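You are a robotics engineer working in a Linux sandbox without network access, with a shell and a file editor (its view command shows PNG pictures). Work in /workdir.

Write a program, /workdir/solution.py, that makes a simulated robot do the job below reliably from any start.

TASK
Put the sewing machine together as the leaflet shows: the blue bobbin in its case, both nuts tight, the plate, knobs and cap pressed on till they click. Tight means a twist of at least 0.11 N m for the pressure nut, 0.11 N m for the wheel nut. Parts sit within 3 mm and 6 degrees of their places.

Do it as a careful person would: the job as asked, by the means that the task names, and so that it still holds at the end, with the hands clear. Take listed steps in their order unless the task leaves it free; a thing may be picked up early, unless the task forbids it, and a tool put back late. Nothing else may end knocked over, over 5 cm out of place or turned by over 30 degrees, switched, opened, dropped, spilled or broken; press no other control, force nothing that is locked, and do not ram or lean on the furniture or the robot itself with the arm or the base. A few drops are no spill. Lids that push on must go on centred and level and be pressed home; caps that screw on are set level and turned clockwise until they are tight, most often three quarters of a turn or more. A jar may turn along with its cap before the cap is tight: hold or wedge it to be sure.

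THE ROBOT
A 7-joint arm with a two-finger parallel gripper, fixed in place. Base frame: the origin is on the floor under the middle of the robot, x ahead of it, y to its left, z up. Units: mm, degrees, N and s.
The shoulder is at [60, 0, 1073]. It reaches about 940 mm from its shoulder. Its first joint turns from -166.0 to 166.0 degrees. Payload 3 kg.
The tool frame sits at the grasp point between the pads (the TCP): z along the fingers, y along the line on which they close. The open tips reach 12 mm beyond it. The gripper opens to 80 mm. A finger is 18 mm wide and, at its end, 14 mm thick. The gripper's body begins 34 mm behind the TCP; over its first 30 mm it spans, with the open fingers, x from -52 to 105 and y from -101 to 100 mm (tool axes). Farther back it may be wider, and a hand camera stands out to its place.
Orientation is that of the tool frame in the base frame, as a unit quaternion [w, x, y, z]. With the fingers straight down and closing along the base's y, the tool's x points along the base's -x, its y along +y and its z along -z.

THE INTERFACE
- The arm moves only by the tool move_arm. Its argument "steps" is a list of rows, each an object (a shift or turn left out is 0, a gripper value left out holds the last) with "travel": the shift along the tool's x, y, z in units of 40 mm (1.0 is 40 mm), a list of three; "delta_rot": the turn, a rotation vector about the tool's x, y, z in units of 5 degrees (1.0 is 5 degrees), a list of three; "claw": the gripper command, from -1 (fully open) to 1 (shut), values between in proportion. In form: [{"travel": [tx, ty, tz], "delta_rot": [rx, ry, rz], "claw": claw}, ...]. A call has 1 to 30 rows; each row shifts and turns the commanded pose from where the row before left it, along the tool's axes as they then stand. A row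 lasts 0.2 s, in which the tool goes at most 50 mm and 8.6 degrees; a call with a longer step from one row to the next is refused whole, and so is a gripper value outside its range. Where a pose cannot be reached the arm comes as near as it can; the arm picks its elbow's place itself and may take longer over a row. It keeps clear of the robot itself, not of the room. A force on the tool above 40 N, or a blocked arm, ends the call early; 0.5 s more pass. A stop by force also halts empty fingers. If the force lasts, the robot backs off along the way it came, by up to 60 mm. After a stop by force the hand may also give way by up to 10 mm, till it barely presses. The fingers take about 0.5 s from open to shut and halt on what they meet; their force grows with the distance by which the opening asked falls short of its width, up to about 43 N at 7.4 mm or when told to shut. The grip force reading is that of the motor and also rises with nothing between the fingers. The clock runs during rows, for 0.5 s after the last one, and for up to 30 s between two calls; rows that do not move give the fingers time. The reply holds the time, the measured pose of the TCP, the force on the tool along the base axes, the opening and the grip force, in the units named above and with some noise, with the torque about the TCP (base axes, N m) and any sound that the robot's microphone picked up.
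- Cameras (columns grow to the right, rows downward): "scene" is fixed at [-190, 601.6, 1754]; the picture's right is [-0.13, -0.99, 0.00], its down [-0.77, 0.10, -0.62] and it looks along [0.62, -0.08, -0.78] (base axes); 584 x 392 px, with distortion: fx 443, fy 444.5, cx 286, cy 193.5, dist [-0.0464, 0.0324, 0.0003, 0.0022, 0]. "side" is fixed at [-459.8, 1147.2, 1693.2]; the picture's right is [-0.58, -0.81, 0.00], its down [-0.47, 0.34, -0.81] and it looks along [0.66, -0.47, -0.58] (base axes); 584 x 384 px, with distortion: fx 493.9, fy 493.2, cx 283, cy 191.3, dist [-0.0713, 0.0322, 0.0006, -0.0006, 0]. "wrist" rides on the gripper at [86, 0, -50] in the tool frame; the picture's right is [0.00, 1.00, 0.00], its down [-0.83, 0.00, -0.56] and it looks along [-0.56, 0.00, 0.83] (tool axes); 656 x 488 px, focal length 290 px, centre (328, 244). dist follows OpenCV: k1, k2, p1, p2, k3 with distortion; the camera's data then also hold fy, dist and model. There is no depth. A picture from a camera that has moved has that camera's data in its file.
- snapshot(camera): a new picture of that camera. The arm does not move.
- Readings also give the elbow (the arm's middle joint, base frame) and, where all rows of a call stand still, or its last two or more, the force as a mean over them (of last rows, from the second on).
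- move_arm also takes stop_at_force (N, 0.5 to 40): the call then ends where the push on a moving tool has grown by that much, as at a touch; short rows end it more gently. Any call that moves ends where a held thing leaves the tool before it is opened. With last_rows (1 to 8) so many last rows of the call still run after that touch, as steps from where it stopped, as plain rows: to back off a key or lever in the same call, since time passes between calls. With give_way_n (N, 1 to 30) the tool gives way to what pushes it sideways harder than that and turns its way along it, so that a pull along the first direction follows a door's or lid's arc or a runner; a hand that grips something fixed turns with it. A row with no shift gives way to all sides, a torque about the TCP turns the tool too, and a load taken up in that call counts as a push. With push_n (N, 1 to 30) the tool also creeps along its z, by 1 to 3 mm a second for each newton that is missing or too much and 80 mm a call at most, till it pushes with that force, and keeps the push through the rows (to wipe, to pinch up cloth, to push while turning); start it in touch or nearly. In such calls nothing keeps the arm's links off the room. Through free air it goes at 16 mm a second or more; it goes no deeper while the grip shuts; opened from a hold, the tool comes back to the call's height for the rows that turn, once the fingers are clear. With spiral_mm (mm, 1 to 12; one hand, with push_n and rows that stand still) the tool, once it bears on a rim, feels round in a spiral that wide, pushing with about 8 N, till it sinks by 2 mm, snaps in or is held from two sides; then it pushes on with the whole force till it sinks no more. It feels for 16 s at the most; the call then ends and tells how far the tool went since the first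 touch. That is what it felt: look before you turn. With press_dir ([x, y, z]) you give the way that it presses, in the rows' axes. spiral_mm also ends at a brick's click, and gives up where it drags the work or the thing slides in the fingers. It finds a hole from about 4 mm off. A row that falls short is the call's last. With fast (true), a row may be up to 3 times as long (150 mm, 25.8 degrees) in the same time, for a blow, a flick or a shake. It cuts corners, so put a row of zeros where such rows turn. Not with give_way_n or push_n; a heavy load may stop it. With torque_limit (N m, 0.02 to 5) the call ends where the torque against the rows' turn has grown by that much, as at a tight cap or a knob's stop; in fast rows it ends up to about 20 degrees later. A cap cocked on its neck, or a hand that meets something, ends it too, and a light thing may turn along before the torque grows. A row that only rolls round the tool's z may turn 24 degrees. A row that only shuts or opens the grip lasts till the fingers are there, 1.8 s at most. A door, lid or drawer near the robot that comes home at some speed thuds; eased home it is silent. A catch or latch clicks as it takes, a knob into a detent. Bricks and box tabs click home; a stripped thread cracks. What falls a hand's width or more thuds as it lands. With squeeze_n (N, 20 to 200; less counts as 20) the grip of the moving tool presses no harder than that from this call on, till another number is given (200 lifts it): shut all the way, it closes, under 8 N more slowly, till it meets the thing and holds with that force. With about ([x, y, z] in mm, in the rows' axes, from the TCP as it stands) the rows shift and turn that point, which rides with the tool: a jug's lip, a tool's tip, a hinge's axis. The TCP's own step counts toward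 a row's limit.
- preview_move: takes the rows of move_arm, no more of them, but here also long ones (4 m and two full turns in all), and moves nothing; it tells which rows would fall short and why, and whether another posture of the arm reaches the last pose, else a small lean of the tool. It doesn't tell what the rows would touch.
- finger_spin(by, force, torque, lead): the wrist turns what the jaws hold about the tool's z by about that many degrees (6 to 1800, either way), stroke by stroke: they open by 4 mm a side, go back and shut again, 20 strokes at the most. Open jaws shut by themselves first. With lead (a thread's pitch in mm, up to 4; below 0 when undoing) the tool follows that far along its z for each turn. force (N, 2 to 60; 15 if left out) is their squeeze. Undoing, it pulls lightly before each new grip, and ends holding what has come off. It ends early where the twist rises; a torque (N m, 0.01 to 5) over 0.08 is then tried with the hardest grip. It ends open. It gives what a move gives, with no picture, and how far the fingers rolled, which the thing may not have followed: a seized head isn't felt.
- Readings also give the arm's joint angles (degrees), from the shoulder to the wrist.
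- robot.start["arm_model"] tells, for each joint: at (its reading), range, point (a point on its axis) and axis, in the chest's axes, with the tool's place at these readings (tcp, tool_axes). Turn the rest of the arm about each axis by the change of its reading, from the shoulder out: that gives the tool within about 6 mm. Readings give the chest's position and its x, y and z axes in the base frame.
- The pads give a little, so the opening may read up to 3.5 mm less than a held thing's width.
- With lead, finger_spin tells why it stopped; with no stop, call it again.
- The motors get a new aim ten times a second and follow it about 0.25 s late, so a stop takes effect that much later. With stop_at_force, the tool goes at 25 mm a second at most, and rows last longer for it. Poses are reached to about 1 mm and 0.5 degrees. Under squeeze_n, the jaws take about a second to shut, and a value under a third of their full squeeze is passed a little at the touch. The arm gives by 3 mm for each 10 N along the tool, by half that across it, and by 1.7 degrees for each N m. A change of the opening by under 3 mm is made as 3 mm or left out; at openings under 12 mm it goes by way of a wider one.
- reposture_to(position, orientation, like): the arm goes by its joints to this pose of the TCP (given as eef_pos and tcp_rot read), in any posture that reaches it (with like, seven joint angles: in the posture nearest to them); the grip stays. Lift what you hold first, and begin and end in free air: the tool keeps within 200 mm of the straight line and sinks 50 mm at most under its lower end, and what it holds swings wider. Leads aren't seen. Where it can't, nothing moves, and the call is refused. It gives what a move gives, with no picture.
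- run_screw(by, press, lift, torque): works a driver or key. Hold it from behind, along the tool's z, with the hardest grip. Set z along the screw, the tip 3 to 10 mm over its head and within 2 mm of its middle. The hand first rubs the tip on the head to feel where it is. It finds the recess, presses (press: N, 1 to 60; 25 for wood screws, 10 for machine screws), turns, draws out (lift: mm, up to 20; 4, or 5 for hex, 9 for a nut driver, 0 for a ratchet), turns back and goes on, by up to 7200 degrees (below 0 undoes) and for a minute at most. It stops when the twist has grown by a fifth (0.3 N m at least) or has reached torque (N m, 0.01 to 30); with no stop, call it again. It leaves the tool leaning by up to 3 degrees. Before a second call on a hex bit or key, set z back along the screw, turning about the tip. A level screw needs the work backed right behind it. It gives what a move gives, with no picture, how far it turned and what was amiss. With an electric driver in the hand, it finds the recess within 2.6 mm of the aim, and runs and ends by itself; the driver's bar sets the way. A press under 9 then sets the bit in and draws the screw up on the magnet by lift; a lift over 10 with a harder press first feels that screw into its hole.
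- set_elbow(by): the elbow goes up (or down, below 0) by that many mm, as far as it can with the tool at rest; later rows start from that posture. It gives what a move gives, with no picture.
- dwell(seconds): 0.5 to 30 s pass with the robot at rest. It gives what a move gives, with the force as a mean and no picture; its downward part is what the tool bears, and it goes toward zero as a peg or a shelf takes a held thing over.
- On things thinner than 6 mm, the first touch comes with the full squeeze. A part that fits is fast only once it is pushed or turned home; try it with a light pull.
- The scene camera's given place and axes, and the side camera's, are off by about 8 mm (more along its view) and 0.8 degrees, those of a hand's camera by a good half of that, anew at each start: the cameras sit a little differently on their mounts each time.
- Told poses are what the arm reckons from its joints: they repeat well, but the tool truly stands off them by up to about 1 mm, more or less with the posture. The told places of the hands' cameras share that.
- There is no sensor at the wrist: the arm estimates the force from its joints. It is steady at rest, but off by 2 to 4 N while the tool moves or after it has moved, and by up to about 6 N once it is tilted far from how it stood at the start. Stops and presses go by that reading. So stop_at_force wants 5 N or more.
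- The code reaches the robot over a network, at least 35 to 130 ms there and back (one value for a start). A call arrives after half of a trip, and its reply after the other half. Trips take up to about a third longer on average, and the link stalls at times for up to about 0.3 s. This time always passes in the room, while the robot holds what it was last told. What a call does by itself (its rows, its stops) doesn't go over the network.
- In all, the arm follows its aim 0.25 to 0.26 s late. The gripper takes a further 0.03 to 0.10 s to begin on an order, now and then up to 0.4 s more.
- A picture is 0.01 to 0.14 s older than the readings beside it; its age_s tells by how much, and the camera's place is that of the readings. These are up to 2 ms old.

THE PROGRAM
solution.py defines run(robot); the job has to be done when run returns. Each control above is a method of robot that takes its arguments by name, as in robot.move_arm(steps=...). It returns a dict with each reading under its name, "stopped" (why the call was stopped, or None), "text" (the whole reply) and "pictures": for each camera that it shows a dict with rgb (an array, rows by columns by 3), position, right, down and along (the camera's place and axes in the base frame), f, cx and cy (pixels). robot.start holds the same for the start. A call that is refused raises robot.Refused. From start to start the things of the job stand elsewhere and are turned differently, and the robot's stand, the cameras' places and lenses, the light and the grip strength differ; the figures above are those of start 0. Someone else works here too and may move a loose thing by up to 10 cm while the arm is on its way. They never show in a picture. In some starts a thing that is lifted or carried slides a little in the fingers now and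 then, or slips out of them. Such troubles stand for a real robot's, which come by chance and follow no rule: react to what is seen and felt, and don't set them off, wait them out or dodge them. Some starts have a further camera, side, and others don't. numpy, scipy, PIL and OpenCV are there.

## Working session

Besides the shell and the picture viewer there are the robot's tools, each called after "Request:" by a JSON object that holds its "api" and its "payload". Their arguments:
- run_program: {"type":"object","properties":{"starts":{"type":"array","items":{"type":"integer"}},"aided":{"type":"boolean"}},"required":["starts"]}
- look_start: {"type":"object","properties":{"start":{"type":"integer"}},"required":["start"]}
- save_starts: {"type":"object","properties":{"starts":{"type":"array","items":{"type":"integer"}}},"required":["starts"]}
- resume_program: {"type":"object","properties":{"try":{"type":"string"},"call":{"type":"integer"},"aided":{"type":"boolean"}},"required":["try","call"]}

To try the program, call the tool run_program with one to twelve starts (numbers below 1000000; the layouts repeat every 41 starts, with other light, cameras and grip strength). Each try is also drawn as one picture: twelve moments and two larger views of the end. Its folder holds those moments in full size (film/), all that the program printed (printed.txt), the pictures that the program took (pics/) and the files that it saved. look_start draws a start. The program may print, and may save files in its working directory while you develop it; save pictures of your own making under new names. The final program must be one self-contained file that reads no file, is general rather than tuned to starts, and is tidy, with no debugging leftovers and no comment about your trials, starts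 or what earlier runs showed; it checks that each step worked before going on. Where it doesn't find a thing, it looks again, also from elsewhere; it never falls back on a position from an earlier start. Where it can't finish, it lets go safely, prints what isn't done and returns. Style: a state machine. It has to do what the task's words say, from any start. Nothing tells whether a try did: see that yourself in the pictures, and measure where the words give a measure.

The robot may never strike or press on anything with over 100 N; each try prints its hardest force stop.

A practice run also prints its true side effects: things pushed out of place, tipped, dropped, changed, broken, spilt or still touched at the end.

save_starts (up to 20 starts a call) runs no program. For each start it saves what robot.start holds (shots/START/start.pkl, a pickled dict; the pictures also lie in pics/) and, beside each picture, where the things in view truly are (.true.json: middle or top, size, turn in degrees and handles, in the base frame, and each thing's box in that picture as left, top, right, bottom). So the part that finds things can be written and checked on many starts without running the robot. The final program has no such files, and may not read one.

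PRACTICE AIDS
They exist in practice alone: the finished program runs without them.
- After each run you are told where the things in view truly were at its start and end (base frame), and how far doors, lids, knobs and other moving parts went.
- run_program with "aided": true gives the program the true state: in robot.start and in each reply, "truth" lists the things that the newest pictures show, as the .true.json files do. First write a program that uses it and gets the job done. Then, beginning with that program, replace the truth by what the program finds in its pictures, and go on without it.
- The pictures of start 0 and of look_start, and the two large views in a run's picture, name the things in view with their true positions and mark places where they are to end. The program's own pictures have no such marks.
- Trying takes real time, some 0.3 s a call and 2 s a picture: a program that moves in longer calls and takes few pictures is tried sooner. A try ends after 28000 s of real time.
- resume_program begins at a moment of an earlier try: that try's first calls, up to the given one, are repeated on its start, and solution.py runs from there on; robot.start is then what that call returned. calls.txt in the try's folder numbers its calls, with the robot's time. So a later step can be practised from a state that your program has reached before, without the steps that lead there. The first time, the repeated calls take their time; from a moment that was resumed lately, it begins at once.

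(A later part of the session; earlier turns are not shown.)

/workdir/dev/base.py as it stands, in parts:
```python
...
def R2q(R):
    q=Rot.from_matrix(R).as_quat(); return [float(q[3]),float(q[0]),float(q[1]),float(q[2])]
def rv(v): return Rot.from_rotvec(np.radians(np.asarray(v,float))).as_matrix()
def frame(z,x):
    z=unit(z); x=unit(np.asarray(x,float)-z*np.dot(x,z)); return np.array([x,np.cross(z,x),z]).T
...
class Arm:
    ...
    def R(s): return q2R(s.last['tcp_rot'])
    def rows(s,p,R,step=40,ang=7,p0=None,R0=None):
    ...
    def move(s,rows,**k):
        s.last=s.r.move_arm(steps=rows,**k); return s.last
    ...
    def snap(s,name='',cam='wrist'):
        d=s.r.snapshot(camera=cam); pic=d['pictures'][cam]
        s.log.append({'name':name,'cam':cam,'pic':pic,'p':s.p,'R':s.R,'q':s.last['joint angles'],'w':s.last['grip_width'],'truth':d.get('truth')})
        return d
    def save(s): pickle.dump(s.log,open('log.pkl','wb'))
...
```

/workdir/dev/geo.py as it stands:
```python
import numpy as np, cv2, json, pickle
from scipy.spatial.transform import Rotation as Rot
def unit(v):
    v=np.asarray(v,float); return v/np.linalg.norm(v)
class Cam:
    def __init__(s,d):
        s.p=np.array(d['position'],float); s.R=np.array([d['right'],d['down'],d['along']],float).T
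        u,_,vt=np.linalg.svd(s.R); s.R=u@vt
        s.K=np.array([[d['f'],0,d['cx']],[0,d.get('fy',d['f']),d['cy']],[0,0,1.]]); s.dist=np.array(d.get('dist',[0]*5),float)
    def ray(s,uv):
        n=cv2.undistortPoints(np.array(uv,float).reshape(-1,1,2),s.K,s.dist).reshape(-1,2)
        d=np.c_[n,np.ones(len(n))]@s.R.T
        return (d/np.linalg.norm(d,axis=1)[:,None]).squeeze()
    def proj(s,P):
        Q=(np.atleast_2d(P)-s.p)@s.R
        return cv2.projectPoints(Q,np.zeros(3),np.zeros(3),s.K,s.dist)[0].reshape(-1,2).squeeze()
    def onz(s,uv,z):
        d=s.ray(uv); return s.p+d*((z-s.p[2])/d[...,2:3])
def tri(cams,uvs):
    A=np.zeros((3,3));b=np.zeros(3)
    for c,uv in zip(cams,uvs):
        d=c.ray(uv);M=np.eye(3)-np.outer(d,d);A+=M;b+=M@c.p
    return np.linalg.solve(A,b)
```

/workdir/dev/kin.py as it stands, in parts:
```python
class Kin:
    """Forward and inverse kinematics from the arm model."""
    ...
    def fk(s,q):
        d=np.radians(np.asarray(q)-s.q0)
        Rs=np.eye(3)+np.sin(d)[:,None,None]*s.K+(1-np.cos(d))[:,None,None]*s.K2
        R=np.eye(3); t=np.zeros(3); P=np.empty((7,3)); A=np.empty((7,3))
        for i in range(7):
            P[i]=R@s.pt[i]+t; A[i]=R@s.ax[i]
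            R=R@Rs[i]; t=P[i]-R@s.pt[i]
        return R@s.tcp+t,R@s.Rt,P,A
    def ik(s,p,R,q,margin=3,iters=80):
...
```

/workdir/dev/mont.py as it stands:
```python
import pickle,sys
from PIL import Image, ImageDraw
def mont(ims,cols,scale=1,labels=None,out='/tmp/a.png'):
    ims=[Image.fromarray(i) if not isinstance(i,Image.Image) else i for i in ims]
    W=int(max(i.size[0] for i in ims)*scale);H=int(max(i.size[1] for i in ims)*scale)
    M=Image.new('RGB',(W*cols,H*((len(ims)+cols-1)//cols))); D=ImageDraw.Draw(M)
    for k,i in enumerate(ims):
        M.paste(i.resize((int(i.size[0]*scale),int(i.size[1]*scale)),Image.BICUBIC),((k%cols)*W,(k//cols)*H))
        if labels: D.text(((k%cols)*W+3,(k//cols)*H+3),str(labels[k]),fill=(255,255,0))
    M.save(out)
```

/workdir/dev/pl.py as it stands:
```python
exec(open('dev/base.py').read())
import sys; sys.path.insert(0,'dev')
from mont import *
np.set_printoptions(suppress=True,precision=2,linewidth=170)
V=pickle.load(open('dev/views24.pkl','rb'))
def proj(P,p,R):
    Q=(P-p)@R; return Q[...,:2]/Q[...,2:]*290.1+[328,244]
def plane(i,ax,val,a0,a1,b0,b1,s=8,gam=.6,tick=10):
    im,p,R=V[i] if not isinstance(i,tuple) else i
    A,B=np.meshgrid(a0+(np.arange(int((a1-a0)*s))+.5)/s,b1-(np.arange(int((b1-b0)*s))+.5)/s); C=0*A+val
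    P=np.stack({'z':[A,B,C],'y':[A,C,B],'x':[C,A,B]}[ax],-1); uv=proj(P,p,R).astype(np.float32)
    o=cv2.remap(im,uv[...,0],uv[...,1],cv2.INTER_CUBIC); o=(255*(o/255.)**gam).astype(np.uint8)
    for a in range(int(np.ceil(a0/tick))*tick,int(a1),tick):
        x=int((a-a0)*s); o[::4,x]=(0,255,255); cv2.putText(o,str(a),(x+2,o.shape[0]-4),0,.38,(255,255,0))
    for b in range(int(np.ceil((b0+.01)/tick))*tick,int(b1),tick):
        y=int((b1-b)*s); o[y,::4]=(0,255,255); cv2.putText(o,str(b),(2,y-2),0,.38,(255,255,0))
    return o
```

```bash
cd /workdir; cat > dev/reach.py <<'EOF'
exec(open('dev/base.py').read()); exec(open('dev/kin.py').read())
np.set_printoptions(suppress=True,precision=0,linewidth=200)
res=pickle.load(open('dev/coarse.pkl','rb')); LAY={}
for s in range(41):
    o=[x for x in res[s] if x[1]>.45 and -100<x[2]<-30]; w=np.array([4 if x[0]=='wrist' else 1 for x in o])
    p=(np.array([x[3] for x in o])*w[:,None]).sum(0)/w.sum(); yaw=-45 if o[0][2]>-70 else -90
    if yaw==-45: p[:2]=np.array([403.05,410.1])+np.round((p[:2]-[403.05,410.1])/35.355)*35.355
    LAY[s]=(p,yaw); R=rv([0,0,yaw]); sh=R.T@(np.array([60,0,1073])-p)
    t={}
    for c in('scene','wrist','side'):
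        for th in json.load(open(f'shots/{s}/pics/000_{c}.true.json'))['things']: t[th['name']]=th
    P={n:R.T@(np.array(v['centre'])-p) for n,v in t.items() if n not in('sewing machine','leaflet')}
    a=np.array([205+207,0,200.]); d=sh-a; need=np.hypot(d[0],np.hypot(d[1],d[2])-88)
    far=[n for n in P if np.linalg.norm((P[n]-sh)[:2])>780]
    gap=min((np.hypot(max(abs(v[0])-205,0),max(abs(v[1])-100,0))-t[n]['size'][0]/2,n) for n,v in P.items())
    A=np.array(list(P.values()))
    print(s,p[:2],yaw,'shoulder',sh[:2],'axial need %.0f'%need,'gap %.0f'%gap[0],'xy range',A.min(0)[:2],A.max(0)[:2],'wheel',P['hand wheel'][:2],'behind',[(n,P[n][:2]) for n in P if P[n][1]>100],far)
pickle.dump(LAY,open('dev/lay.pkl','wb'))
EOF
python3 dev/reach.py
```

```text
0 [580. 516.] -45 shoulder [  -3. -733.] axial need 778 gap 34 xy range [-399. -245.] [428.  -6.] wheel [428. -77.] behind [] ['hand wheel', 'cover plate', 'reel cap']
1 [544. 410.] -45 shoulder [ -53. -633.] axial need 728 gap 33 xy range [-444. -239.] [418.  71.] wheel [418.   5.] behind [] ['hand wheel', 'reel cap']
2 [509. 516.] -45 shoulder [  47. -683.] axial need 710 gap 24 xy range [-392. -236.] [359.  73.] wheel [ 359. -147.] behind [] ['reel cap']
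3 [403. 622.] -45 shoulder [ 197. -683.] axial need 646 gap 27 xy range [-334. -207.] [376. 109.] wheel [376. 109.] behind [('hand wheel', array([376., 109.]))] ['wound bobbin', 'hand wheel', 'cover plate', 'pressure nut']
4 [544. 410.] -45 shoulder [ -53. -633.] axial need 728 gap 34 xy range [-410. -234.] [420. 150.] wheel [420. -62.] behind [('wheel nut', array([178., 150.]))] ['wound bobbin', 'wheel nut']
5 [544. 552.] -45 shoulder [  47. -733.] axial need 753 gap 30 xy range [-381. -210.] [337.  86.] wheel [337.  86.] behind [] ['bobbin case', 'hand wheel', 'empty bobbin']
6 [474. 481.] -45 shoulder [  47. -633.] axial need 669 gap 19 xy range [-346. -218.] [466. 104.] wheel [315.  63.] behind [('presser spring', array([-344.,  104.]))] ['presser spring']
7 [615. 410.] -45 shoulder [-103. -683.] axial need 798 gap 26 xy range [-349. -249.] [375. -24.] wheel [ 375. -146.] behind [] []
8 [544. 410.] -45 shoulder [ -53. -633.] axial need 728 gap 39 xy range [-422. -212.] [443.   9.] wheel [381. -14.] behind [] []
9 [767.  56.] -90 shoulder [  56. -707.] axial need 727 gap 16 xy range [-380. -226.] [338. 128.] wheel [338. 128.] behind [('hand wheel', array([338., 128.]))] ['hand wheel', 'empty bobbin']
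10 [615. 481.] -45 shoulder [ -53. -733.] axial need 806 gap 37 xy range [-407. -224.] [427.  16.] wheel [427.  14.] behind [] ['hand wheel', 'cover plate']
11 [474. 410.] -45 shoulder [  -3. -583.] axial need 659 gap 20 xy range [-374. -224.] [397.  83.] wheel [397.  67.] behind [] []
12 [403. 481.] -45 shoulder [  97. -583.] axial need 601 gap 27 xy range [-370. -214.] [428.  88.] wheel [322. -19.] behind [] []
13 [332. 481.] -45 shoulder [ 147. -533.] axial need 534 gap 22 xy range [-343. -240.] [394. 148.] wheel [326. 148.] behind [('hand wheel', array([326., 148.]))] []
14 [615. 410.] -45 shoulder [-103. -683.] axial need 798 gap 35 xy range [-430. -217.] [369.  15.] wheel [369. -37.] behind [] ['hand wheel']
15 [580. 516.] -45 shoulder [  -3. -733.] axial need 778 gap 30 xy range [-453. -247.] [412.  28.] wheel [412.  28.] behind [] ['hand wheel']
16 [669. -90.] -90 shoulder [ -90. -609.] axial need 735 gap 31 xy range [-413. -227.] [351.  74.] wheel [351.  74.] behind [] ['hand wheel']
17 [474. 552.] -45 shoulder [  97. -683.] axial need 686 gap 26 xy range [-326. -184.] [430.  91.] wheel [430. -28.] behind [] ['wound bobbin', 'presser spring', 'pressure nut']
18 [544. 410.] -45 shoulder [ -53. -633.] axial need 728 gap 26 xy range [-373. -234.] [402. -22.] wheel [402. -86.] behind [] []
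19 [544. 481.] -45 shoulder [  -3. -683.] axial need 737 gap 28 xy range [-406. -230.] [369.  71.] wheel [309.  66.] behind [] ['presser spring', 'hand wheel']
20 [438. 445.] -45 shoulder [  47. -583.] axial need 628 gap 25 xy range [-380. -171.] [456.  56.] wheel [310. -37.] behind [] []
21 [403. 552.] -45 shoulder [ 147. -633.] axial need 620 gap 41 xy range [-382. -179.] [407. 124.] wheel [340. 124.] behind [('hand wheel', array([340., 124.]))] ['bobbin case', 'presser spring', 'hand wheel', 'empty bobbin']
22 [509. 516.] -45 shoulder [  47. -683.] axial need 710 gap 30 xy range [-425. -233.] [355.  37.] wheel [355.  37.] behind [] ['hand wheel', 'empty bobbin']
23 [403. 622.] -45 shoulder [ 197. -683.] axial need 646 gap 35 xy range [-363. -216.] [361.  97.] wheel [309.  97.] behind [] ['wound bobbin', 'hand wheel', 'cover plate']
24 [403. 410.] -45 shoulder [  47. -533.] axial need 590 gap 46 xy range [-351. -233.] [412. 122.] wheel [310. -98.] behind [('stitch knob', array([267., 122.]))] []
25 [580. 445.] -45 shoulder [ -53. -683.] axial need 766 gap 29 xy range [-430. -224.] [469.  57.] wheel [370.  43.] behind [] ['hand wheel']
26 [474. 481.] -45 shoulder [  47. -633.] axial need 669 gap 44 xy range [-404. -235.] [354.  24.] wheel [354.  24.] behind [] ['wound bobbin']
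27 [403. 516.] -45 shoulder [ 122. -608.] axial need 609 gap 7 xy range [-320. -217.] [364. 162.] wheel [364. 162.] behind [('hand wheel', array([364., 162.]))] ['hand wheel', 'cover plate']
28 [438. 516.] -45 shoulder [  97. -633.] axial need 643 gap 36 xy range [-373. -245.] [416.  72.] wheel [ 416. -107.] behind [] ['presser spring', 'tension knob']
29 [403. 410.] -45 shoulder [  47. -533.] axial need 590 gap 28 xy range [-402. -242.] [383. 109.] wheel [308. 109.] behind [('hand wheel', array([308., 109.]))] []
30 [544. 339.] -45 shoulder [-103. -583.] axial need 726 gap 27 xy range [-415. -226.] [357.  70.] wheel [315.  70.] behind [] []
31 [509. 375.] -45 shoulder [ -53. -583.] axial need 691 gap 28 xy range [-396. -224.] [401.  65.] wheel [401.  42.] behind [] []
32 [580. 445.] -45 shoulder [ -53. -683.] axial need 766 gap 37 xy range [-412. -205.] [357.  -0.] wheel [ 357. -101.] behind [] []
33 [509. 375.] -45 shoulder [ -53. -583.] axial need 691 gap 53 xy range [-351. -250.] [362.  62.] wheel [341.  27.] behind [] []
34 [731. -35.] -90 shoulder [ -35. -671.] axial need 746 gap 27 xy range [-358. -214.] [375.  87.] wheel [330.  87.] behind [] ['hand wheel', 'empty bobbin']
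35 [474. 410.] -45 shoulder [  -3. -583.] axial need 659 gap 37 xy range [-389. -229.] [426.  51.] wheel [426.  51.] behind [] []
36 [509. 516.] -45 shoulder [  47. -683.] axial need 710 gap 26 xy range [-298. -245.] [450.  15.] wheel [ 283. -130.] behind [] []
37 [615. 410.] -45 shoulder [-103. -683.] axial need 798 gap 30 xy range [-341. -208.] [389.  13.] wheel [ 389. -115.] behind [] ['wheel nut']
38 [474. 410.] -45 shoulder [  -3. -583.] axial need 659 gap 37 xy range [-350. -251.] [322.  76.] wheel [322. -42.] behind [] []
39 [566. 106.] -90 shoulder [ 106. -506.] axial need 535 gap 34 xy range [-394. -230.] [398. 101.] wheel [398.  45.] behind [('wound bobbin', array([-286.,  101.]))] []
40 [509. 516.] -45 shoulder [  47. -683.] axial need 710 gap 17 xy range [-428. -219.] [430.  44.] wheel [430. -45.] behind [] ['wound bobbin']
```

```bash
cd /workdir; cat > dev/e3.py <<'EOF'
np.set_printoptions(suppress=True,precision=2,linewidth=200)
Rm=rv([0,0,-45]); c=np.array([403,410,730.])
W=lambda p:c+Rm@np.array(p,float); D=lambda p:Rm@np.array(p,float)
def run(robot):
    A=Arm(robot); K=Kin(robot.start)
    def rep(q):
        p,R,_,_=K.fk(q); t=A.last['time']; q0=np.array(A.last['joint angles'])
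        try: A.last=robot.reposture_to(position=list(map(float,p)),orientation=R2q(R),like=list(map(float,q)))
        except robot.Refused as e: print('refused',q,e); return
        print('rep',np.array(q),'dq',np.array(A.last['joint angles'])-q,'dp',A.p-p,'dt %.1f'%(A.last['time']-t),'maxmove',np.abs(q0-q).max(),A.last['stopped'],A.last['ft_force'],A.last['ft_torque'])
    rep([50,-20,0,110,0,90,0]); print(A.last['text'])
    rep([50,-20,0,110,0,90,-180])
    rep([20,-20,30,110,20,60,-90])
    rep([80,-20,-40,120,-90,60,0])
    rep([80,-10,0,110,0,80,80])
    rep([0,-10,0,110,0,80,-200])
    rep([50,-20,0,110,0,90,0])
    rep([51,-20,0,110,0,90,0])
    # hand in front of the scene camera
    cam=robot.start['pictures']['scene']; t=cam['position']+cam['along']*480
    for z,x in (([0,0,-1],[0,1,0]),([0,0,-1],[0.15,-1,0])):
        R=frame(z,x); q=K.ik(t-[0,0,60],R,[100,-10,0,110,0,80,0 if x[1]>0 else 60],iters=300)
        if q is not None: rep(q); A.snap('hand','scene'); A.snap('hand','side')
    rep([50,-20,0,110,0,90,0])
    # fine positioning
    R=frame([0,0,-1],D([0,-1,0])); p=W([0,-200,200]); q=K.ik(p,R,A.last['joint angles'],iters=300); rep(q)
    def show(n): print(n,'dp',A.p-p,'dR',Rot.from_matrix(R.T@A.R).as_rotvec(degrees=True),A.last['ft_force'],A.last['ft_torque'],A.last['time'],A.last['joint angles'])
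    show('rep')
    for i in range(2): A.last=robot.dwell(seconds=.5); show('dwell')
    for i in range(3): A.move([{}]); show('zero')
    for i in range(4): A.move(A.rows(p,R)); show('corr')
    for d in ([.3,0,0],[.3,0,0],[0,.3,0],[0,.3,0],[0,0,.3],[0,0,.3],[0,0,-.6],[-.6,-.6,0],[0,0,30],[0,0,-30],[30,0,0],[-30,0,0]):
        A.move([{'travel':[x/40 for x in d]}]); show(d)
    for i in range(3): A.move(A.rows(p,R)); show('corr')
    for i in range(3):
        A.move([{'delta_rot':[0,0,1]}]*2); show('roll')
    for i in range(3):
        A.move([{'delta_rot':[0,0,-1]}]*2); show('roll-')
    for i in range(4):
        A.move([{'delta_rot':[.7,0,.7]}]*2); show('cone')
    for i in range(4):
        A.move([{'delta_rot':[-.7,0,-.7]}]*2); show('cone-')
    for cl in (0,.5,1,.6,-1):
        A.move([{'claw':cl}]); print(cl,A.last['grip_width'],A.last['gripper_force'],A.last['time']); A.snap('claw')
    print(robot.preview_move(steps=[{'travel':[-30,0,0]}]))
    A.save()
EOF
cat dev/base.py dev/kin.py dev/col.py dev/e3.py > solution.py
```

```text
(no output)
```

Request:
{"api": "run_program", "payload": {"starts": [24], "aided": true}}

```text
start 24: the program ran to its end; ended at 83 s after 65 calls; force stops 0; side effects: none; picture: runs/007_start24/film.png
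truly, at the start (base frame, mm): bobbin case middle [119.0, 477.0, 738.0], turned -115.0 degrees; wound bobbin middle [275.0, 317.0, 736.0], turned 88.0 degrees; presser spring middle [296.0, 188.0, 740.0], turned 79.0 degrees; hand wheel middle [553.0, 122.0, 748.0], turned -140.0 degrees; thread reel middle [409.0, 96.0, 752.0], turned 155.0 degrees; empty bobbin middle [201.0, 654.0, 736.0], turned -79.0 degrees; cover plate middle [121.0, 624.0, 738.0], turned -159.0 degrees; pressure nut middle [320.0, 235.0, 737.0], turned 108.0 degrees; tension knob middle [257.0, 251.0, 740.0], turned -166.0 degrees; stitch knob middle [678.0, 308.0, 741.0], turned 118.0 degrees; wheel nut middle [569.0, -7.0, 738.0], turned 54.0 degrees; reel cap middle [675.0, 189.0, 737.0], turned -156.0 degrees; sewing machine middle [403.0, 410.0, 872.0], turned -45.0 degrees
truly, at the end (base frame, mm): bobbin case middle [119.0, 477.0, 738.0], turned -115.0 degrees; wound bobbin middle [275.0, 317.0, 736.0], turned 88.0 degrees; presser spring middle [296.0, 188.0, 740.0], turned 79.0 degrees; hand wheel middle [553.0, 122.0, 748.0], turned -140.0 degrees; thread reel middle [409.0, 96.0, 752.0], turned 155.0 degrees; empty bobbin middle [201.0, 654.0, 736.0], turned -79.0 degrees; cover plate middle [121.0, 624.0, 738.0], turned -159.0 degrees; pressure nut middle [320.0, 235.0, 737.0], turned 108.0 degrees; tension knob middle [257.0, 251.0, 740.0], turned -166.0 degrees; stitch knob middle [678.0, 308.0, 741.0], turned 118.0 degrees; wheel nut middle [569.0, -7.0, 738.0], turned 54.0 degrees; reel cap middle [675.0, 189.0, 737.0], turned -156.0 degrees; sewing machine middle [403.0, 410.0, 872.0], turned -45.0 degrees
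5 7.21] [-0.1, -0.6, 0.0] [-0.02, -0.02, -0.14] 76.5 [42.8, -22.6, 14.2, 165.2, -2.5, 38.7, 20.1]
cone- dp [ 0.22 -0.08 -0.2 ] dR [0.23 0.34 0.08] [0.6, -0.3, 0.3] [-0.03, -0.11, -0.07] 77.5 [47.1, -22.9, 7.0, 166.2, 4.2, 37.1, 5.3]
0 40.0 0.1 78.5
0.5 20.0 0.1 79.5
1 0.0 32.4 80.6
0.6 16.0 0.0 81.6
-1 79.9 0.1 82.9
{'stopped': None, 'text': 'would fall short: row 1 (row 1: the arm is stretched; short by 730.0 mm and 0.0 degrees; no clear posture reaches the last pose from here)', 'would fall short': 'row 1 (row 1: the arm is stretched; short by 730.0 mm and 0.0 degrees; no clear posture reaches the last pose from here)', 'truth': [{'name': 'bobbin case', 'centre': [119.0, 477.0, 738.0], 'size': [35.0, 35.0, 16.0], 'yaw': -115.0, 'tilt': 0, 'foot_top_z': [730.0, 746.0]}, {'name': 'wound bobbin', 'centre': [275.0, 317.0, 736.0], 'size': [21.0, 21.0, 12.0], 'yaw': 88.0, 'tilt': 0, 'foot_top_z': [730.0, 741.0]}, {'name': 'presser spring', 'centre': [296.0, 188.0, 740.0], 'size': [13.0, 13.0, 20.0], 'yaw': 79.0, 'tilt': 0, 'foot_top_z': [730.0, 750.0]}, {'name': 'hand wheel', 'centre': [553.0, 122.0, 748.0], 'size': [104.0, 104.0, 36.0], 'yaw': -140.0, 'tilt': 0, 'foot_top_z': [730.0, 766.0]}, {'name': 'thread reel', 'centre': [409.0, 96.0, 752.0], 'size': [31.0, 31.0, 44.0], 'yaw': 155.0, 'tilt': 0, 'foot_top_z': [730.0, 774.0]}, {'name': 'empty bobbin', 'centre': [201.0, 654.0, 736.0], 'size': [21.0, 21.0, 12.0], 'yaw': -79.0, 'tilt': 0, 'foot_top_z': [730.0, 741.0]}, {'name': 'cover plate', 'centre': [121.0, 624.0, 738.0], 'size': [60.0, 56.0, 16.0], 'yaw': -159.0, 'tilt': 0, 'foot_top_z': [730.0, 746.0]}, {'name': 'pressure nut', 'centre': [320.0, 235.0, 737.0], 'size': [23.0, 23.0, 14.0], 'yaw': 108.0, 'tilt': 0, 'foot_top_z': [730.0, 744.0]}, {'name': 'tension knob', 'centre':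 [257.0, 251.0, 740.0], 'size': [28.0, 28.0, 20.0], 'yaw': -166.0, 'tilt': 0, 'foot_top_z': [730.0, 750.0]}, {'name': 'stitch knob', 'centre': [678.0, 308.0, 741.0], 'size': [38.0, 38.0, 22.0], 'yaw': 118.0, 'tilt': 0, 'foot_top_z': [730.0, 752.0]}, {'name': 'wheel nut', 'centre': [569.0, -7.0, 738.0], 'size': [32.0, 32.0, 17.0], 'yaw': 54.0, 'tilt': 0, 'foot_top_z': [730.0, 747.0]}, {'name': 'reel cap', 'centre': [675.0, 189.0, 737.0], 'size': [26.0, 26.0, 15.0], 'yaw': -156.0, 'tilt': 0, 'foot_top_z': [730.0, 745.0]}, {'name': 'sewing machine', 'centre': [403.0, 410.0, 872.0], 'size': [410.0, 200.0, 284.0], 'yaw': -45.0, 'tilt': 0, 'foot_top_z': [730.0, 1014.0]}], 'pictures': {}}
```

```bash
cd /workdir; cat runs/007_start24/printed.txt | cut -c1-260 | head -40
```

```text
rep [ 50 -20   0 110   0  90   0] dq [-1.4 -0.2  1.2  0.2  0.3 -0.3 -0.2] dp [ 0.26  0.17 -0.1 ] dt 2.5 maxmove 71.2 None [-1.3, 1.6, -0.2] [-0.28, 0.0, 0.01]
time: 2.5
eef_pos: [344.0, 338.4, 1273.5]
tcp_rot: [0.003, -0.421, 0.907, 0.0]
ft_force: [-1.3, 1.6, -0.2]
ft_torque: [-0.28, 0.0, 0.01]
grip_width: 79.9
gripper_force: 0.1
joint angles: [48.6, -20.2, 1.2, 110.2, 0.3, 89.7, -0.2]
elbow: [37.9, -22.0, 1398.1]
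chest position: [0.0, 0.0, 1073.0]
chest axes: [[1.0, 0.0, 0.0], [0.0, 1.0, 0.0], [0.0, 0.0, 1.0]]
rep [  50  -20    0  110    0   90 -180] dq [ 0.9  0.1 -0.8 -0.1 -0.3  0.1  0.3] dp [ 0.52  0.07 -0.2 ] dt 4.9 maxmove 179.8 None [-0.4, 0.7, -1.1] [-0.18, -0.15, -0.15]
rep [ 20 -20  30 110  20  60 -90] dq [ 1.   0.2 -0.8  0.  -0.7 -0.2  0.6] dp [0.51 0.3  0.15] dt 2.9 maxmove 89.69999999999999 None [-1.1, -1.0, 0.0] [0.0, -0.2, -0.07]
rep [ 80 -20 -40 120 -90  60   0] dq [-4.6  1.2  3.5  0.   1.4 -1.7  0.1] dp [-0.21 -0.23 -0.33] dt 3.3 maxmove 109.3 None [0.5, 3.3, -1.1] [-0.59, 0.09, -0.29]
rep [ 80 -10   0 110   0  80  80] dq [ 1.6 -0.1 -1.4  0.2 -0.3 -0.2  0.3] dp [-0.13 -0.36 -0.04] dt 3.0 maxmove 88.6 None [2.7, -2.2, -1.4] [0.31, 0.19, -0.14]
rep [   0  -10    0  110    0   80 -200] dq [ 4.9  0.  -4.6  0.  -0.7  0.1  0.7] dp [ 0.11 -0.42 -0.34] dt 7.3 maxmove 280.3 None [0.9, 0.1, -2.6] [0.0, 0.25, -0.1]
rep [ 50 -20   0 110   0  90   0] dq [-2.8  0.2  2.2 -0.2  0.7  0.2 -0.5] dp [0.06 0.37 0.2 ] dt 5.4 maxmove 199.3 None [1.4, -0.4, -0.6] [0.07, 0.08, -0.07]
rep [ 51 -20   0 110   0  90   0] dq [-3.3  0.1  2.7 -0.1  0.9  0.2 -1. ] dp [-0.3  -0.13 -0.1 ] dt 0.8 maxmove 3.799999999999997 None [1.0, -1.0, -1.0] [0.15, 0.05, 0.01]
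rep [ 114.07   -7.79   -5.52  111.36   -0.77   76.39 -161.22] dq [-2.37  0.19  2.22 -0.16  0.37  0.21 -0.48] dp [-0.21  0.67  0.17] dt 4.6 maxmove 160.21879196587054 None [1.1, 0.1, -1.8] [0.12, -0.1, 0.0]
rep [107.24  -7.78   0.89 111.4    0.12  76.38   9.57] dq [-5.54 -0.02  5.11  0.    0.88  0.02 -0.67] dp [ 0.12  0.33 -0.11] dt 4.9 maxmove 171.27262347992618 None [-0.1, 1.4, -0.9] [-0.33, -0.15, -0.04]
rep [ 50 -20   0 110   0  90   0] dq [-1.6 -0.1  1.3  0.1  0.2 -0.2 -0.3] dp [ 0.46 -0.13 -0.2 ] dt 2.6 maxmove 51.7 None [0.5, 0.5, -1.1] [-0.04, 0.04, -0.18]
rep [ 49.68 -23.01   3.99 166.38   2.62  36.6    6.26] dq [-1.98 -0.09  2.21  0.02  1.68  0.   -1.46] dp [ 0.03 -0.27 -0.02] dt 2.5 maxmove 56.28129890178704 None [0.1, 0.8, -2.6] [-0.04, 0.08, -0.02]
rep dp [ 0.02 -0.28 -0.1 ] dR [-0.06 -0.15 -0.18] [0.1, 0.8, -2.6] [-0.04, 0.08, -0.02] 44.7 [47.7, -23.1, 6.2, 166.4, 4.3, 36.6, 4.8]
dwell dp [ 0.12 -0.08  0.  ] dR [-0.06 -0.15 -0.18] [0.1, 0.8, -2.7] [-0.06, 0.12, -0.02] 45.8 [47.7, -23.1, 6.2, 166.4, 4.2, 36.6, 4.8]
dwell dp [ 0.12 -0.08  0.  ] dR [-0.06 -0.15 -0.18] [0.1, 0.8, -2.7] [-0.04, 0.11, 0.0] 46.8 [47.7, -23.1, 6.2, 166.4, 4.2, 36.6, 4.8]
zero dp [ 0.12 -0.08  0.  ] dR [-0.06 -0.15 -0.18] [0.1, 0.9, -2.8] [-0.07, 0.09, -0.01] 47.6 [47.7, -23.1, 6.2, 166.4, 4.2, 36.6, 4.8]
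zero dp [ 0.12 -0.08  0.  ] dR [-0.06 -0.15 -0.18] [0.1, 0.9, -2.6] [-0.09, 0.09, -0.01] 48.4 [47.7, -23.1, 6.2, 166.4, 4.2, 36.6, 4.8]
zero dp [ 0.12 -0.08  0.  ] dR [-0.06 -0.15 -0.18] [0.1, 0.9, -2.7] [-0.07, 0.11, -0.01] 49.1 [47.7, -23.1, 6.2, 166.4, 4.2, 36.6, 4.8]
corr dp [ 0.02 -0.08  0.  ] dR [-0.11 -0.04  0.33] [0.1, 0.8, -2.4] [-0.06, 0.15, 0.0] 49.9 [47.6, -23.1, 6.3, 166.4, 4.3, 36.6, 5.3]
corr dp [0.22 0.22 0.2 ] dR [ 0.23  0.34 -0.18] [0.3, 0.8, -2.4] [-0.14, 0.13, -0.12] 50.7 [47.5, -22.9, 6.5, 166.1, 3.9, 37.1, 5.1]
corr dp [-0.48 -0.08 -0.2 ] dR [-0.11 -0.04 -0.18] [0.3, 0.6, -2.0] [-0.09, 0.08, -0.1] 51.4 [47.7, -23.1, 6.3, 166.5, 4.3, 36.6, 4.9]
corr dp [-0.48  0.02 -0.2 ] dR [-0.11 -0.04  0.33] [0.2, 0.4, -1.8] [-0.08, 0.07, -0.14] 52.2 [47.6, -23.1, 6.4, 166.5, 4.4, 36.6, 5.4]
[0.3, 0, 0] dp [-0.38 -0.08 -0.2 ] dR [-0.11 -0.04  0.33] [0.3, 0.4, -1.9] [-0.06, 0.09, -0.13] 53.0 [47.7, -23.1, 6.4, 166.5, 4.4, 36.6, 5.3]
[0.3, 0, 0] dp [-0.48 -0.08 -0.2 ] dR [-0.11 -0.04  0.33] [0.2, 0.3, -1.9] [-0.08, 0.05, -0.13] 53.7 [47.7, -23.1, 6.4, 166.5, 4.4, 36.6, 5.3]
[0, 0.3, 0] dp [-0.38 -0.08 -0.2 ] dR [-0.11 -0.04  0.33] [0.3, 0.4, -1.9] [-0.08, 0.07, -0.15] 54.5 [47.7, -23.1, 6.4, 166.5, 4.4, 36.6, 5.3]
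[0, 0.3, 0] dp [-0.48 -0.08 -0.2 ] dR [-0.11 -0.04  0.33] [0.3, 0.4, -1.9] [-0.08, 0.07, -0.12] 55.3 [47.7, -23.1, 6.4, 166.5, 4.4, 36.6, 5.3]
[0, 0, 0.3] dp [-0.38 -0.08 -0.2 ] dR [-0.11 -0.04  0.33] [0.4, 0.4, -1.9] [-0.05, 0.09, -0.15] 56.0 [47.7, -23.1, 6.4, 166.5, 4.4, 36.6, 5.3]
[0, 0, 0.3] dp [-0.48 -0.08 -0.2 ] dR [-0.11 -0.04  0.33] [0.2, 0.4, -1.9] [-0.09, 0.05, -0.15] 56.8 [47.7, -23.1, 6.4, 166.5, 4.4, 36.6, 5.3]
[0, 0, -0.6] dp [-0.38 -0.08 -0.2 ] dR [-0.11 -0.04  0.33] [0.2, 0.4, -1.8] [-0.07, 0.07, -0.13] 57.6 [47.7, -23.1, 6.4, 166.5, 4.4, 36.6, 5.3]
```

```bash
cd /workdir; cat runs/007_start24/printed.txt | cut -c1-200 | sed -n 41,63p; python3 -c "
exec(open('dev/base.py').read())
import sys; sys.path.insert(0,'dev')
from mont import *
L=pickle.load(open('runs/007_start24/log.pkl','rb'))
mont([l['pic']['rgb'] for l in L],3,1)
"
```

```text
[-0.6, -0.6, 0] dp [-0.38 -0.08 -0.2 ] dR [-0.11 -0.04  0.33] [0.3, 0.4, -1.9] [-0.08, 0.08, -0.14] 58.3 [47.7, -23.1, 6.4, 166.5, 4.4, 36.6, 5.3]
[0, 0, 30] dp [ -0.28  -0.28 -29.7 ] dR [-0.11 -0.04  0.33] [1.1, 0.9, -1.6] [-0.13, 0.01, 0.04] 59.3 [47.3, -17.5, 6.8, 167.5, 4.3, 29.9, 5.4]
[0, 0, -30] dp [-0.28 -0.08 -0.5 ] dR [-0.11 -0.04  0.33] [1.1, 1.7, -0.7] [-0.26, 0.0, -0.28] 60.0 [47.4, -23.1, 6.6, 166.5, 4.5, 36.5, 5.2]
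[30, 0, 0] dp [-20.88 -21.28  -0.7 ] dR [-0.06 -0.15  0.33] [0.7, 0.6, -1.9] [-0.01, 0.02, 0.03] 60.8 [49.6, -29.4, 5.4, 171.5, 4.4, 37.6, 6.1]
[-30, 0, 0] dp [ 0.62  0.52 -0.2 ] dR [-0.11 -0.04  0.33] [-0.7, -0.4, -1.7] [-0.01, -0.25, -0.08] 61.5 [48.5, -22.8, 5.3, 166.2, 3.6, 36.6, 5.8]
corr dp [-1.28 -0.78  0.1 ] dR [-0.15  0.06 -0.18] [-0.5, -0.9, -1.6] [0.19, -0.08, -0.07] 62.3 [48.6, -23.3, 5.3, 166.6, 3.6, 36.7, 5.3]
corr dp [0.72 0.52 0.3 ] dR [ 0.28 -0.38 -0.18] [-1.2, -0.3, -1.8] [0.07, -0.25, -0.06] 63.1 [48.3, -23.0, 5.6, 166.4, 3.1, 36.3, 5.8]
corr dp [ 0.42 -0.48  0.2 ] dR [-0.11 -0.04  0.33] [-0.7, -0.5, -2.3] [0.15, -0.17, -0.16] 63.9 [48.4, -23.1, 5.3, 166.4, 3.6, 36.7, 5.7]
roll dp [-0.08  0.22 -0.5 ] dR [ 0.12  0.3  10.31] [-0.8, 0.0, -0.5] [-0.07, -0.19, -0.14] 64.8 [46.6, -22.9, 7.6, 166.1, 4.8, 37.0, 15.1]
roll dp [ 0.12 -0.18 -0.4 ] dR [ 0.12  0.3  20.29] [0.1, -0.9, 0.0] [0.23, -0.05, -0.15] 65.8 [44.8, -23.1, 9.6, 166.1, 6.2, 37.1, 24.0]
roll dp [ 0.12 -0.08 -0.4 ] dR [ 0.08  0.41 30.52] [0.4, -0.4, -1.5] [0.03, -0.17, -0.06] 66.8 [43.1, -23.2, 11.6, 166.1, 7.6, 37.2, 33.2]
roll- dp [ 0.22 -0.08 -0.3 ] dR [ 0.12  0.3  20.04] [-0.9, -0.3, -0.6] [-0.02, -0.2, -0.14] 67.7 [44.7, -23.1, 9.7, 166.1, 6.2, 37.1, 23.6]
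roll- dp [ 0.32 -0.08 -0.2 ] dR [ 0.12  0.3  10.09] [-1.1, -0.6, -1.3] [0.04, -0.25, -0.13] 68.7 [46.2, -23.0, 8.0, 166.1, 5.0, 37.1, 14.7]
roll- dp [ 0.12  0.12 -0.1 ] dR [0.23 0.34 0.23] [-0.4, -1.4, -1.5] [0.19, -0.1, -0.05] 69.7 [47.8, -22.9, 6.2, 166.2, 3.8, 37.0, 5.7]
cone dp [ 0.12  0.12 -0.1 ] dR [6.86 0.23 7.36] [-0.7, -0.9, 0.2] [0.11, -0.16, -0.16] 70.6 [43.4, -22.5, 13.3, 165.1, -2.5, 38.8, 19.9]
cone dp [ 0.12 -0.48 -0.6 ] dR [13.75  0.21 14.2 ] [-0.3, 0.3, 0.6] [0.0, -0.03, -0.22] 71.7 [39.4, -21.4, 19.9, 163.3, -8.6, 42.2, 33.6]
cone dp [ 0.72 -0.18  0.4 ] dR [20.94  0.02 21.3 ] [-0.5, 1.7, -0.8] [-0.29, -0.14, -0.22] 72.7 [36.0, -19.5, 25.8, 160.5, -14.2, 47.3, 46.9]
cone dp [ 0.12 -0.28 -0.3 ] dR [28.06  0.36 27.97] [0.5, 0.4, -1.6] [-0.04, -0.04, -0.11] 73.6 [33.3, -16.2, 30.8, 157.0, -18.8, 53.8, 59.0]
cone- dp [ 0.62 -0.48  0.1 ] dR [20.78  0.08 21.07] [0.4, -0.6, -1.6] [-0.01, -0.02, -0.1] 74.6 [35.8, -19.5, 25.9, 160.5, -14.0, 47.2, 46.4]
cone- dp [ 0.12 -0.28 -0.3 ] dR [14.01  0.19 14.31] [0.7, -0.8, -0.1] [0.06, 0.07, -0.14] 75.6 [39.0, -21.4, 20.5, 163.2, -8.5, 42.4, 33.7]
cone- dp [-0.08  0.12 -0.3 ] dR [7.27 0.15 7.21] [-0.1, -0.6, 0.0] [-0.02, -0.02, -0.14] 76.5 [42.8, -22.6, 14.2, 165.2, -2.5, 38.7, 20.1]
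cone- dp [ 0.22 -0.08 -0.2 ] dR [0.23 0.34 0.08] [0.6, -0.3, 0.3] [-0.03, -0.11, -0.07] 77.5 [47.1, -22.9, 7.0, 166.2, 4.2, 37.1, 5.3]
0 40.0 0.1 78.5
```

View /tmp/a.png

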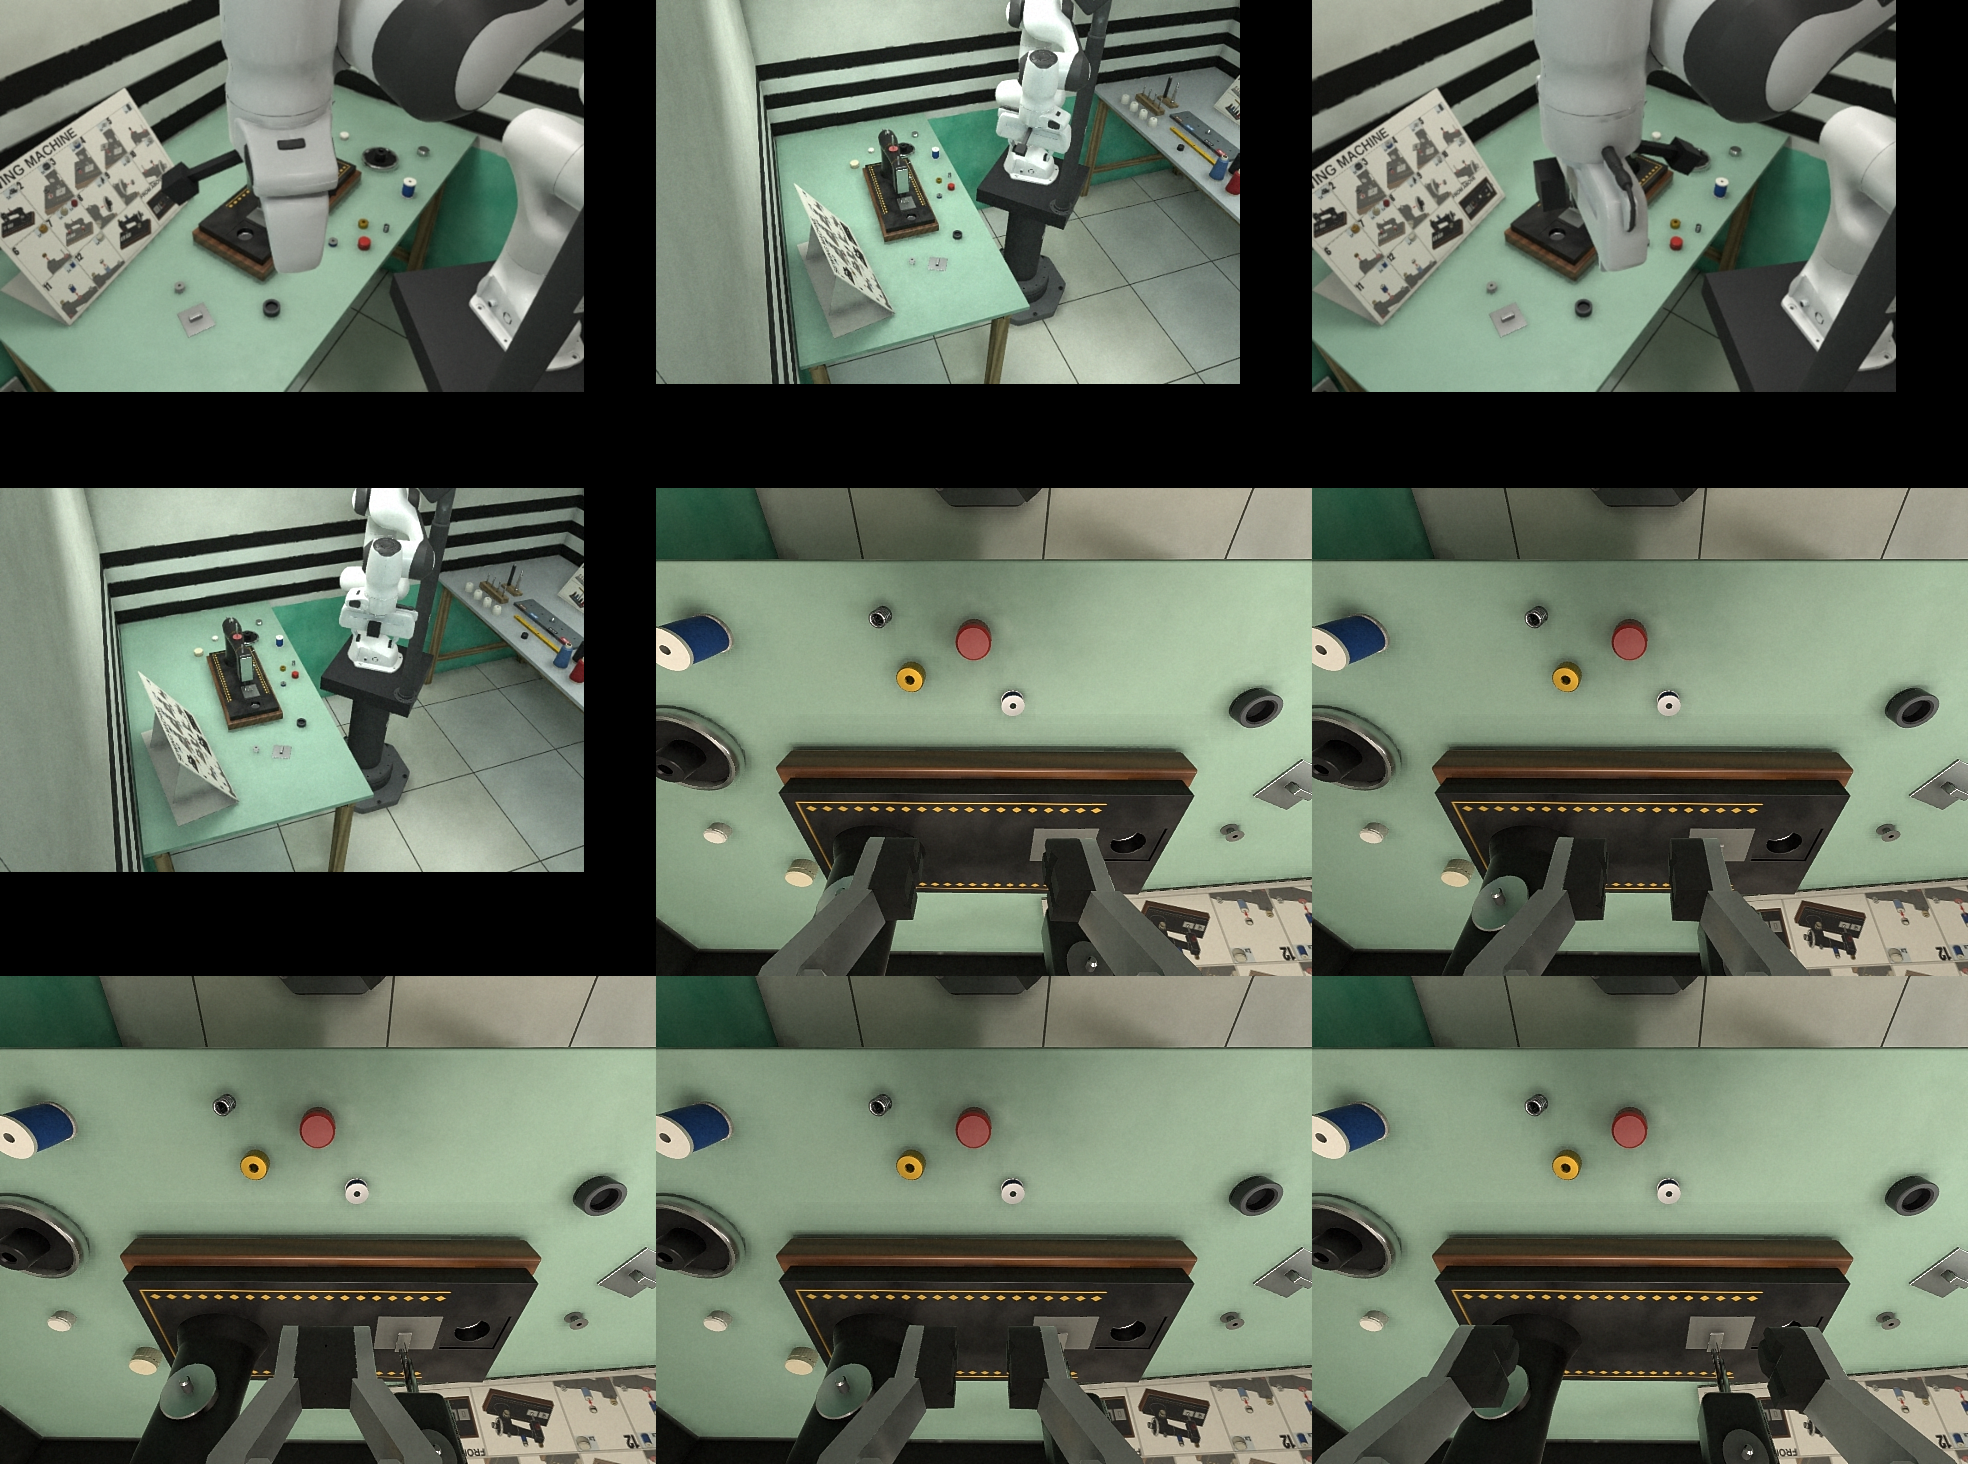

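```bash
cd /workdir; cat > dev/e4.py <<'EOF'
def run(robot):
    A=Arm(robot); K=Kin(robot.start)
    cam=robot.start['pictures']['scene']; a,d,r=cam['along'],cam['down'],cam['right']
    def go(p,R,seed):
        q=K.ik(p,R,seed,iters=400)
        if q is None: print('no ik'); return
        try: A.last=robot.reposture_to(position=list(map(float,p)),orientation=R2q(R),like=list(map(float,q)))
        except robot.Refused as e: print(e); return
        A.snap('hand','scene')
    t=cam['position']+a*330
    for x,j7 in ((r,0),(a,-90),(-r,-180),(-a,90)):
        R=frame(d,x); go(t+d*60,R,[120,0,0,100,0,90,j7])
    A.save()
EOF
cat dev/base.py dev/kin.py dev/col.py dev/e4.py > solution.py
```

```text
(no output)
```

Request:
{"api": "run_program", "payload": {"starts": [24]}}

```text
start 24: the program ran to its end; ended at 0 s after 4 calls; force stops 0; side effects: none; picture: runs/008_start24/film.png
truly, at the start (base frame, mm): bobbin case middle [119.0, 477.0, 738.0], turned -115.0 degrees; wound bobbin middle [275.0, 317.0, 736.0], turned 88.0 degrees; presser spring middle [296.0, 188.0, 740.0], turned 79.0 degrees; hand wheel middle [553.0, 122.0, 748.0], turned -140.0 degrees; thread reel middle [409.0, 96.0, 752.0], turned 155.0 degrees; empty bobbin middle [201.0, 654.0, 736.0], turned -79.0 degrees; cover plate middle [121.0, 624.0, 738.0], turned -159.0 degrees; pressure nut middle [320.0, 235.0, 737.0], turned 108.0 degrees; tension knob middle [257.0, 251.0, 740.0], turned -166.0 degrees; stitch knob middle [678.0, 308.0, 741.0], turned 118.0 degrees; wheel nut middle [569.0, -7.0, 738.0], turned 54.0 degrees; reel cap middle [675.0, 189.0, 737.0], turned -156.0 degrees; sewing machine middle [403.0, 410.0, 872.0], turned -45.0 degrees
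truly, at the end (base frame, mm): bobbin case middle [119.0, 477.0, 738.0], turned -115.0 degrees; wound bobbin middle [275.0, 317.0, 736.0], turned 88.0 degrees; presser spring middle [296.0, 188.0, 740.0], turned 79.0 degrees; hand wheel middle [553.0, 122.0, 748.0], turned -140.0 degrees; thread reel middle [409.0, 96.0, 752.0], turned 155.0 degrees; empty bobbin middle [201.0, 654.0, 736.0], turned -79.0 degrees; cover plate middle [121.0, 624.0, 738.0], turned -159.0 degrees; pressure nut middle [320.0, 235.0, 737.0], turned 108.0 degrees; tension knob middle [257.0, 251.0, 740.0], turned -166.0 degrees; stitch knob middle [678.0, 308.0, 741.0], turned 118.0 degrees; wheel nut middle [569.0, -7.0, 738.0], turned 54.0 degrees; reel cap middle [675.0, 189.0, 737.0], turned -156.0 degrees; sewing machine middle [403.0, 410.0, 872.0], turned -45.0 degrees
it found no way there; nothing moved
it found no way there; nothing moved
it found no way there; nothing moved
it found no way there; nothing moved
```

```bash
cd /workdir; cat runs/008_start24/printed.txt; python3 -c "
exec(open('dev/pl.py').read())
from geo import Cam
L=pickle.load(open('runs/008_start24/log.pkl','rb'))
ims=[]
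for l in L:
    cam=Cam(l['pic']); R=l['R']; ax=int(np.abs(R[:,:2].T@cam.R[:,0]).argmax())
    A,B=np.meshgrid(np.arange(-130,130,1/3.4),np.arange(-190,30,1/3.4))
    P=l['p']+A[...,None]*R[:,ax]+B[...,None]*R[:,2]
    uv=cam.proj(P.reshape(-1,3)).reshape(*A.shape,2).astype(np.float32)
    o=cv2.remap(l['pic']['rgb'],uv[...,0],uv[...,1],cv2.INTER_CUBIC); o=(255*(o/255.)**.7).astype(np.uint8)
    for a in range(-120,130,20):
        x=int((a+130)*3.4); o[::4,x]=(0,255,255); cv2.putText(o,str(a),(x+2,o.shape[0]-4),0,.4,(255,255,0))
    for b in range(-180,30,20):
        y=int((b+190)*3.4); o[y,::4]=(0,255,255); cv2.putText(o,str(b),(2,y-2),0,.4,(255,255,0))
    ims.append(o); print(ax,R.T@(cam.p-l['p']))
mont(ims,2,1)
"
```

```text
it found no way there; nothing moved
it found no way there; nothing moved
it found no way there; nothing moved
it found no way there; nothing movedTraceback (most recent call last):
  File "<string>", line 17, in <module>
    mont(ims,2,1)
    ~~~~^^^^^^^^^
  File "/workdir/dev/mont.py", line 5, in mont
    W=int(max(i.size[0] for i in ims)*scale);H=int(max(i.size[1] for i in ims)*scale)
          ~~~^^^^^^^^^^^^^^^^^^^^^^^^
ValueError: max() iterable argument is empty
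```

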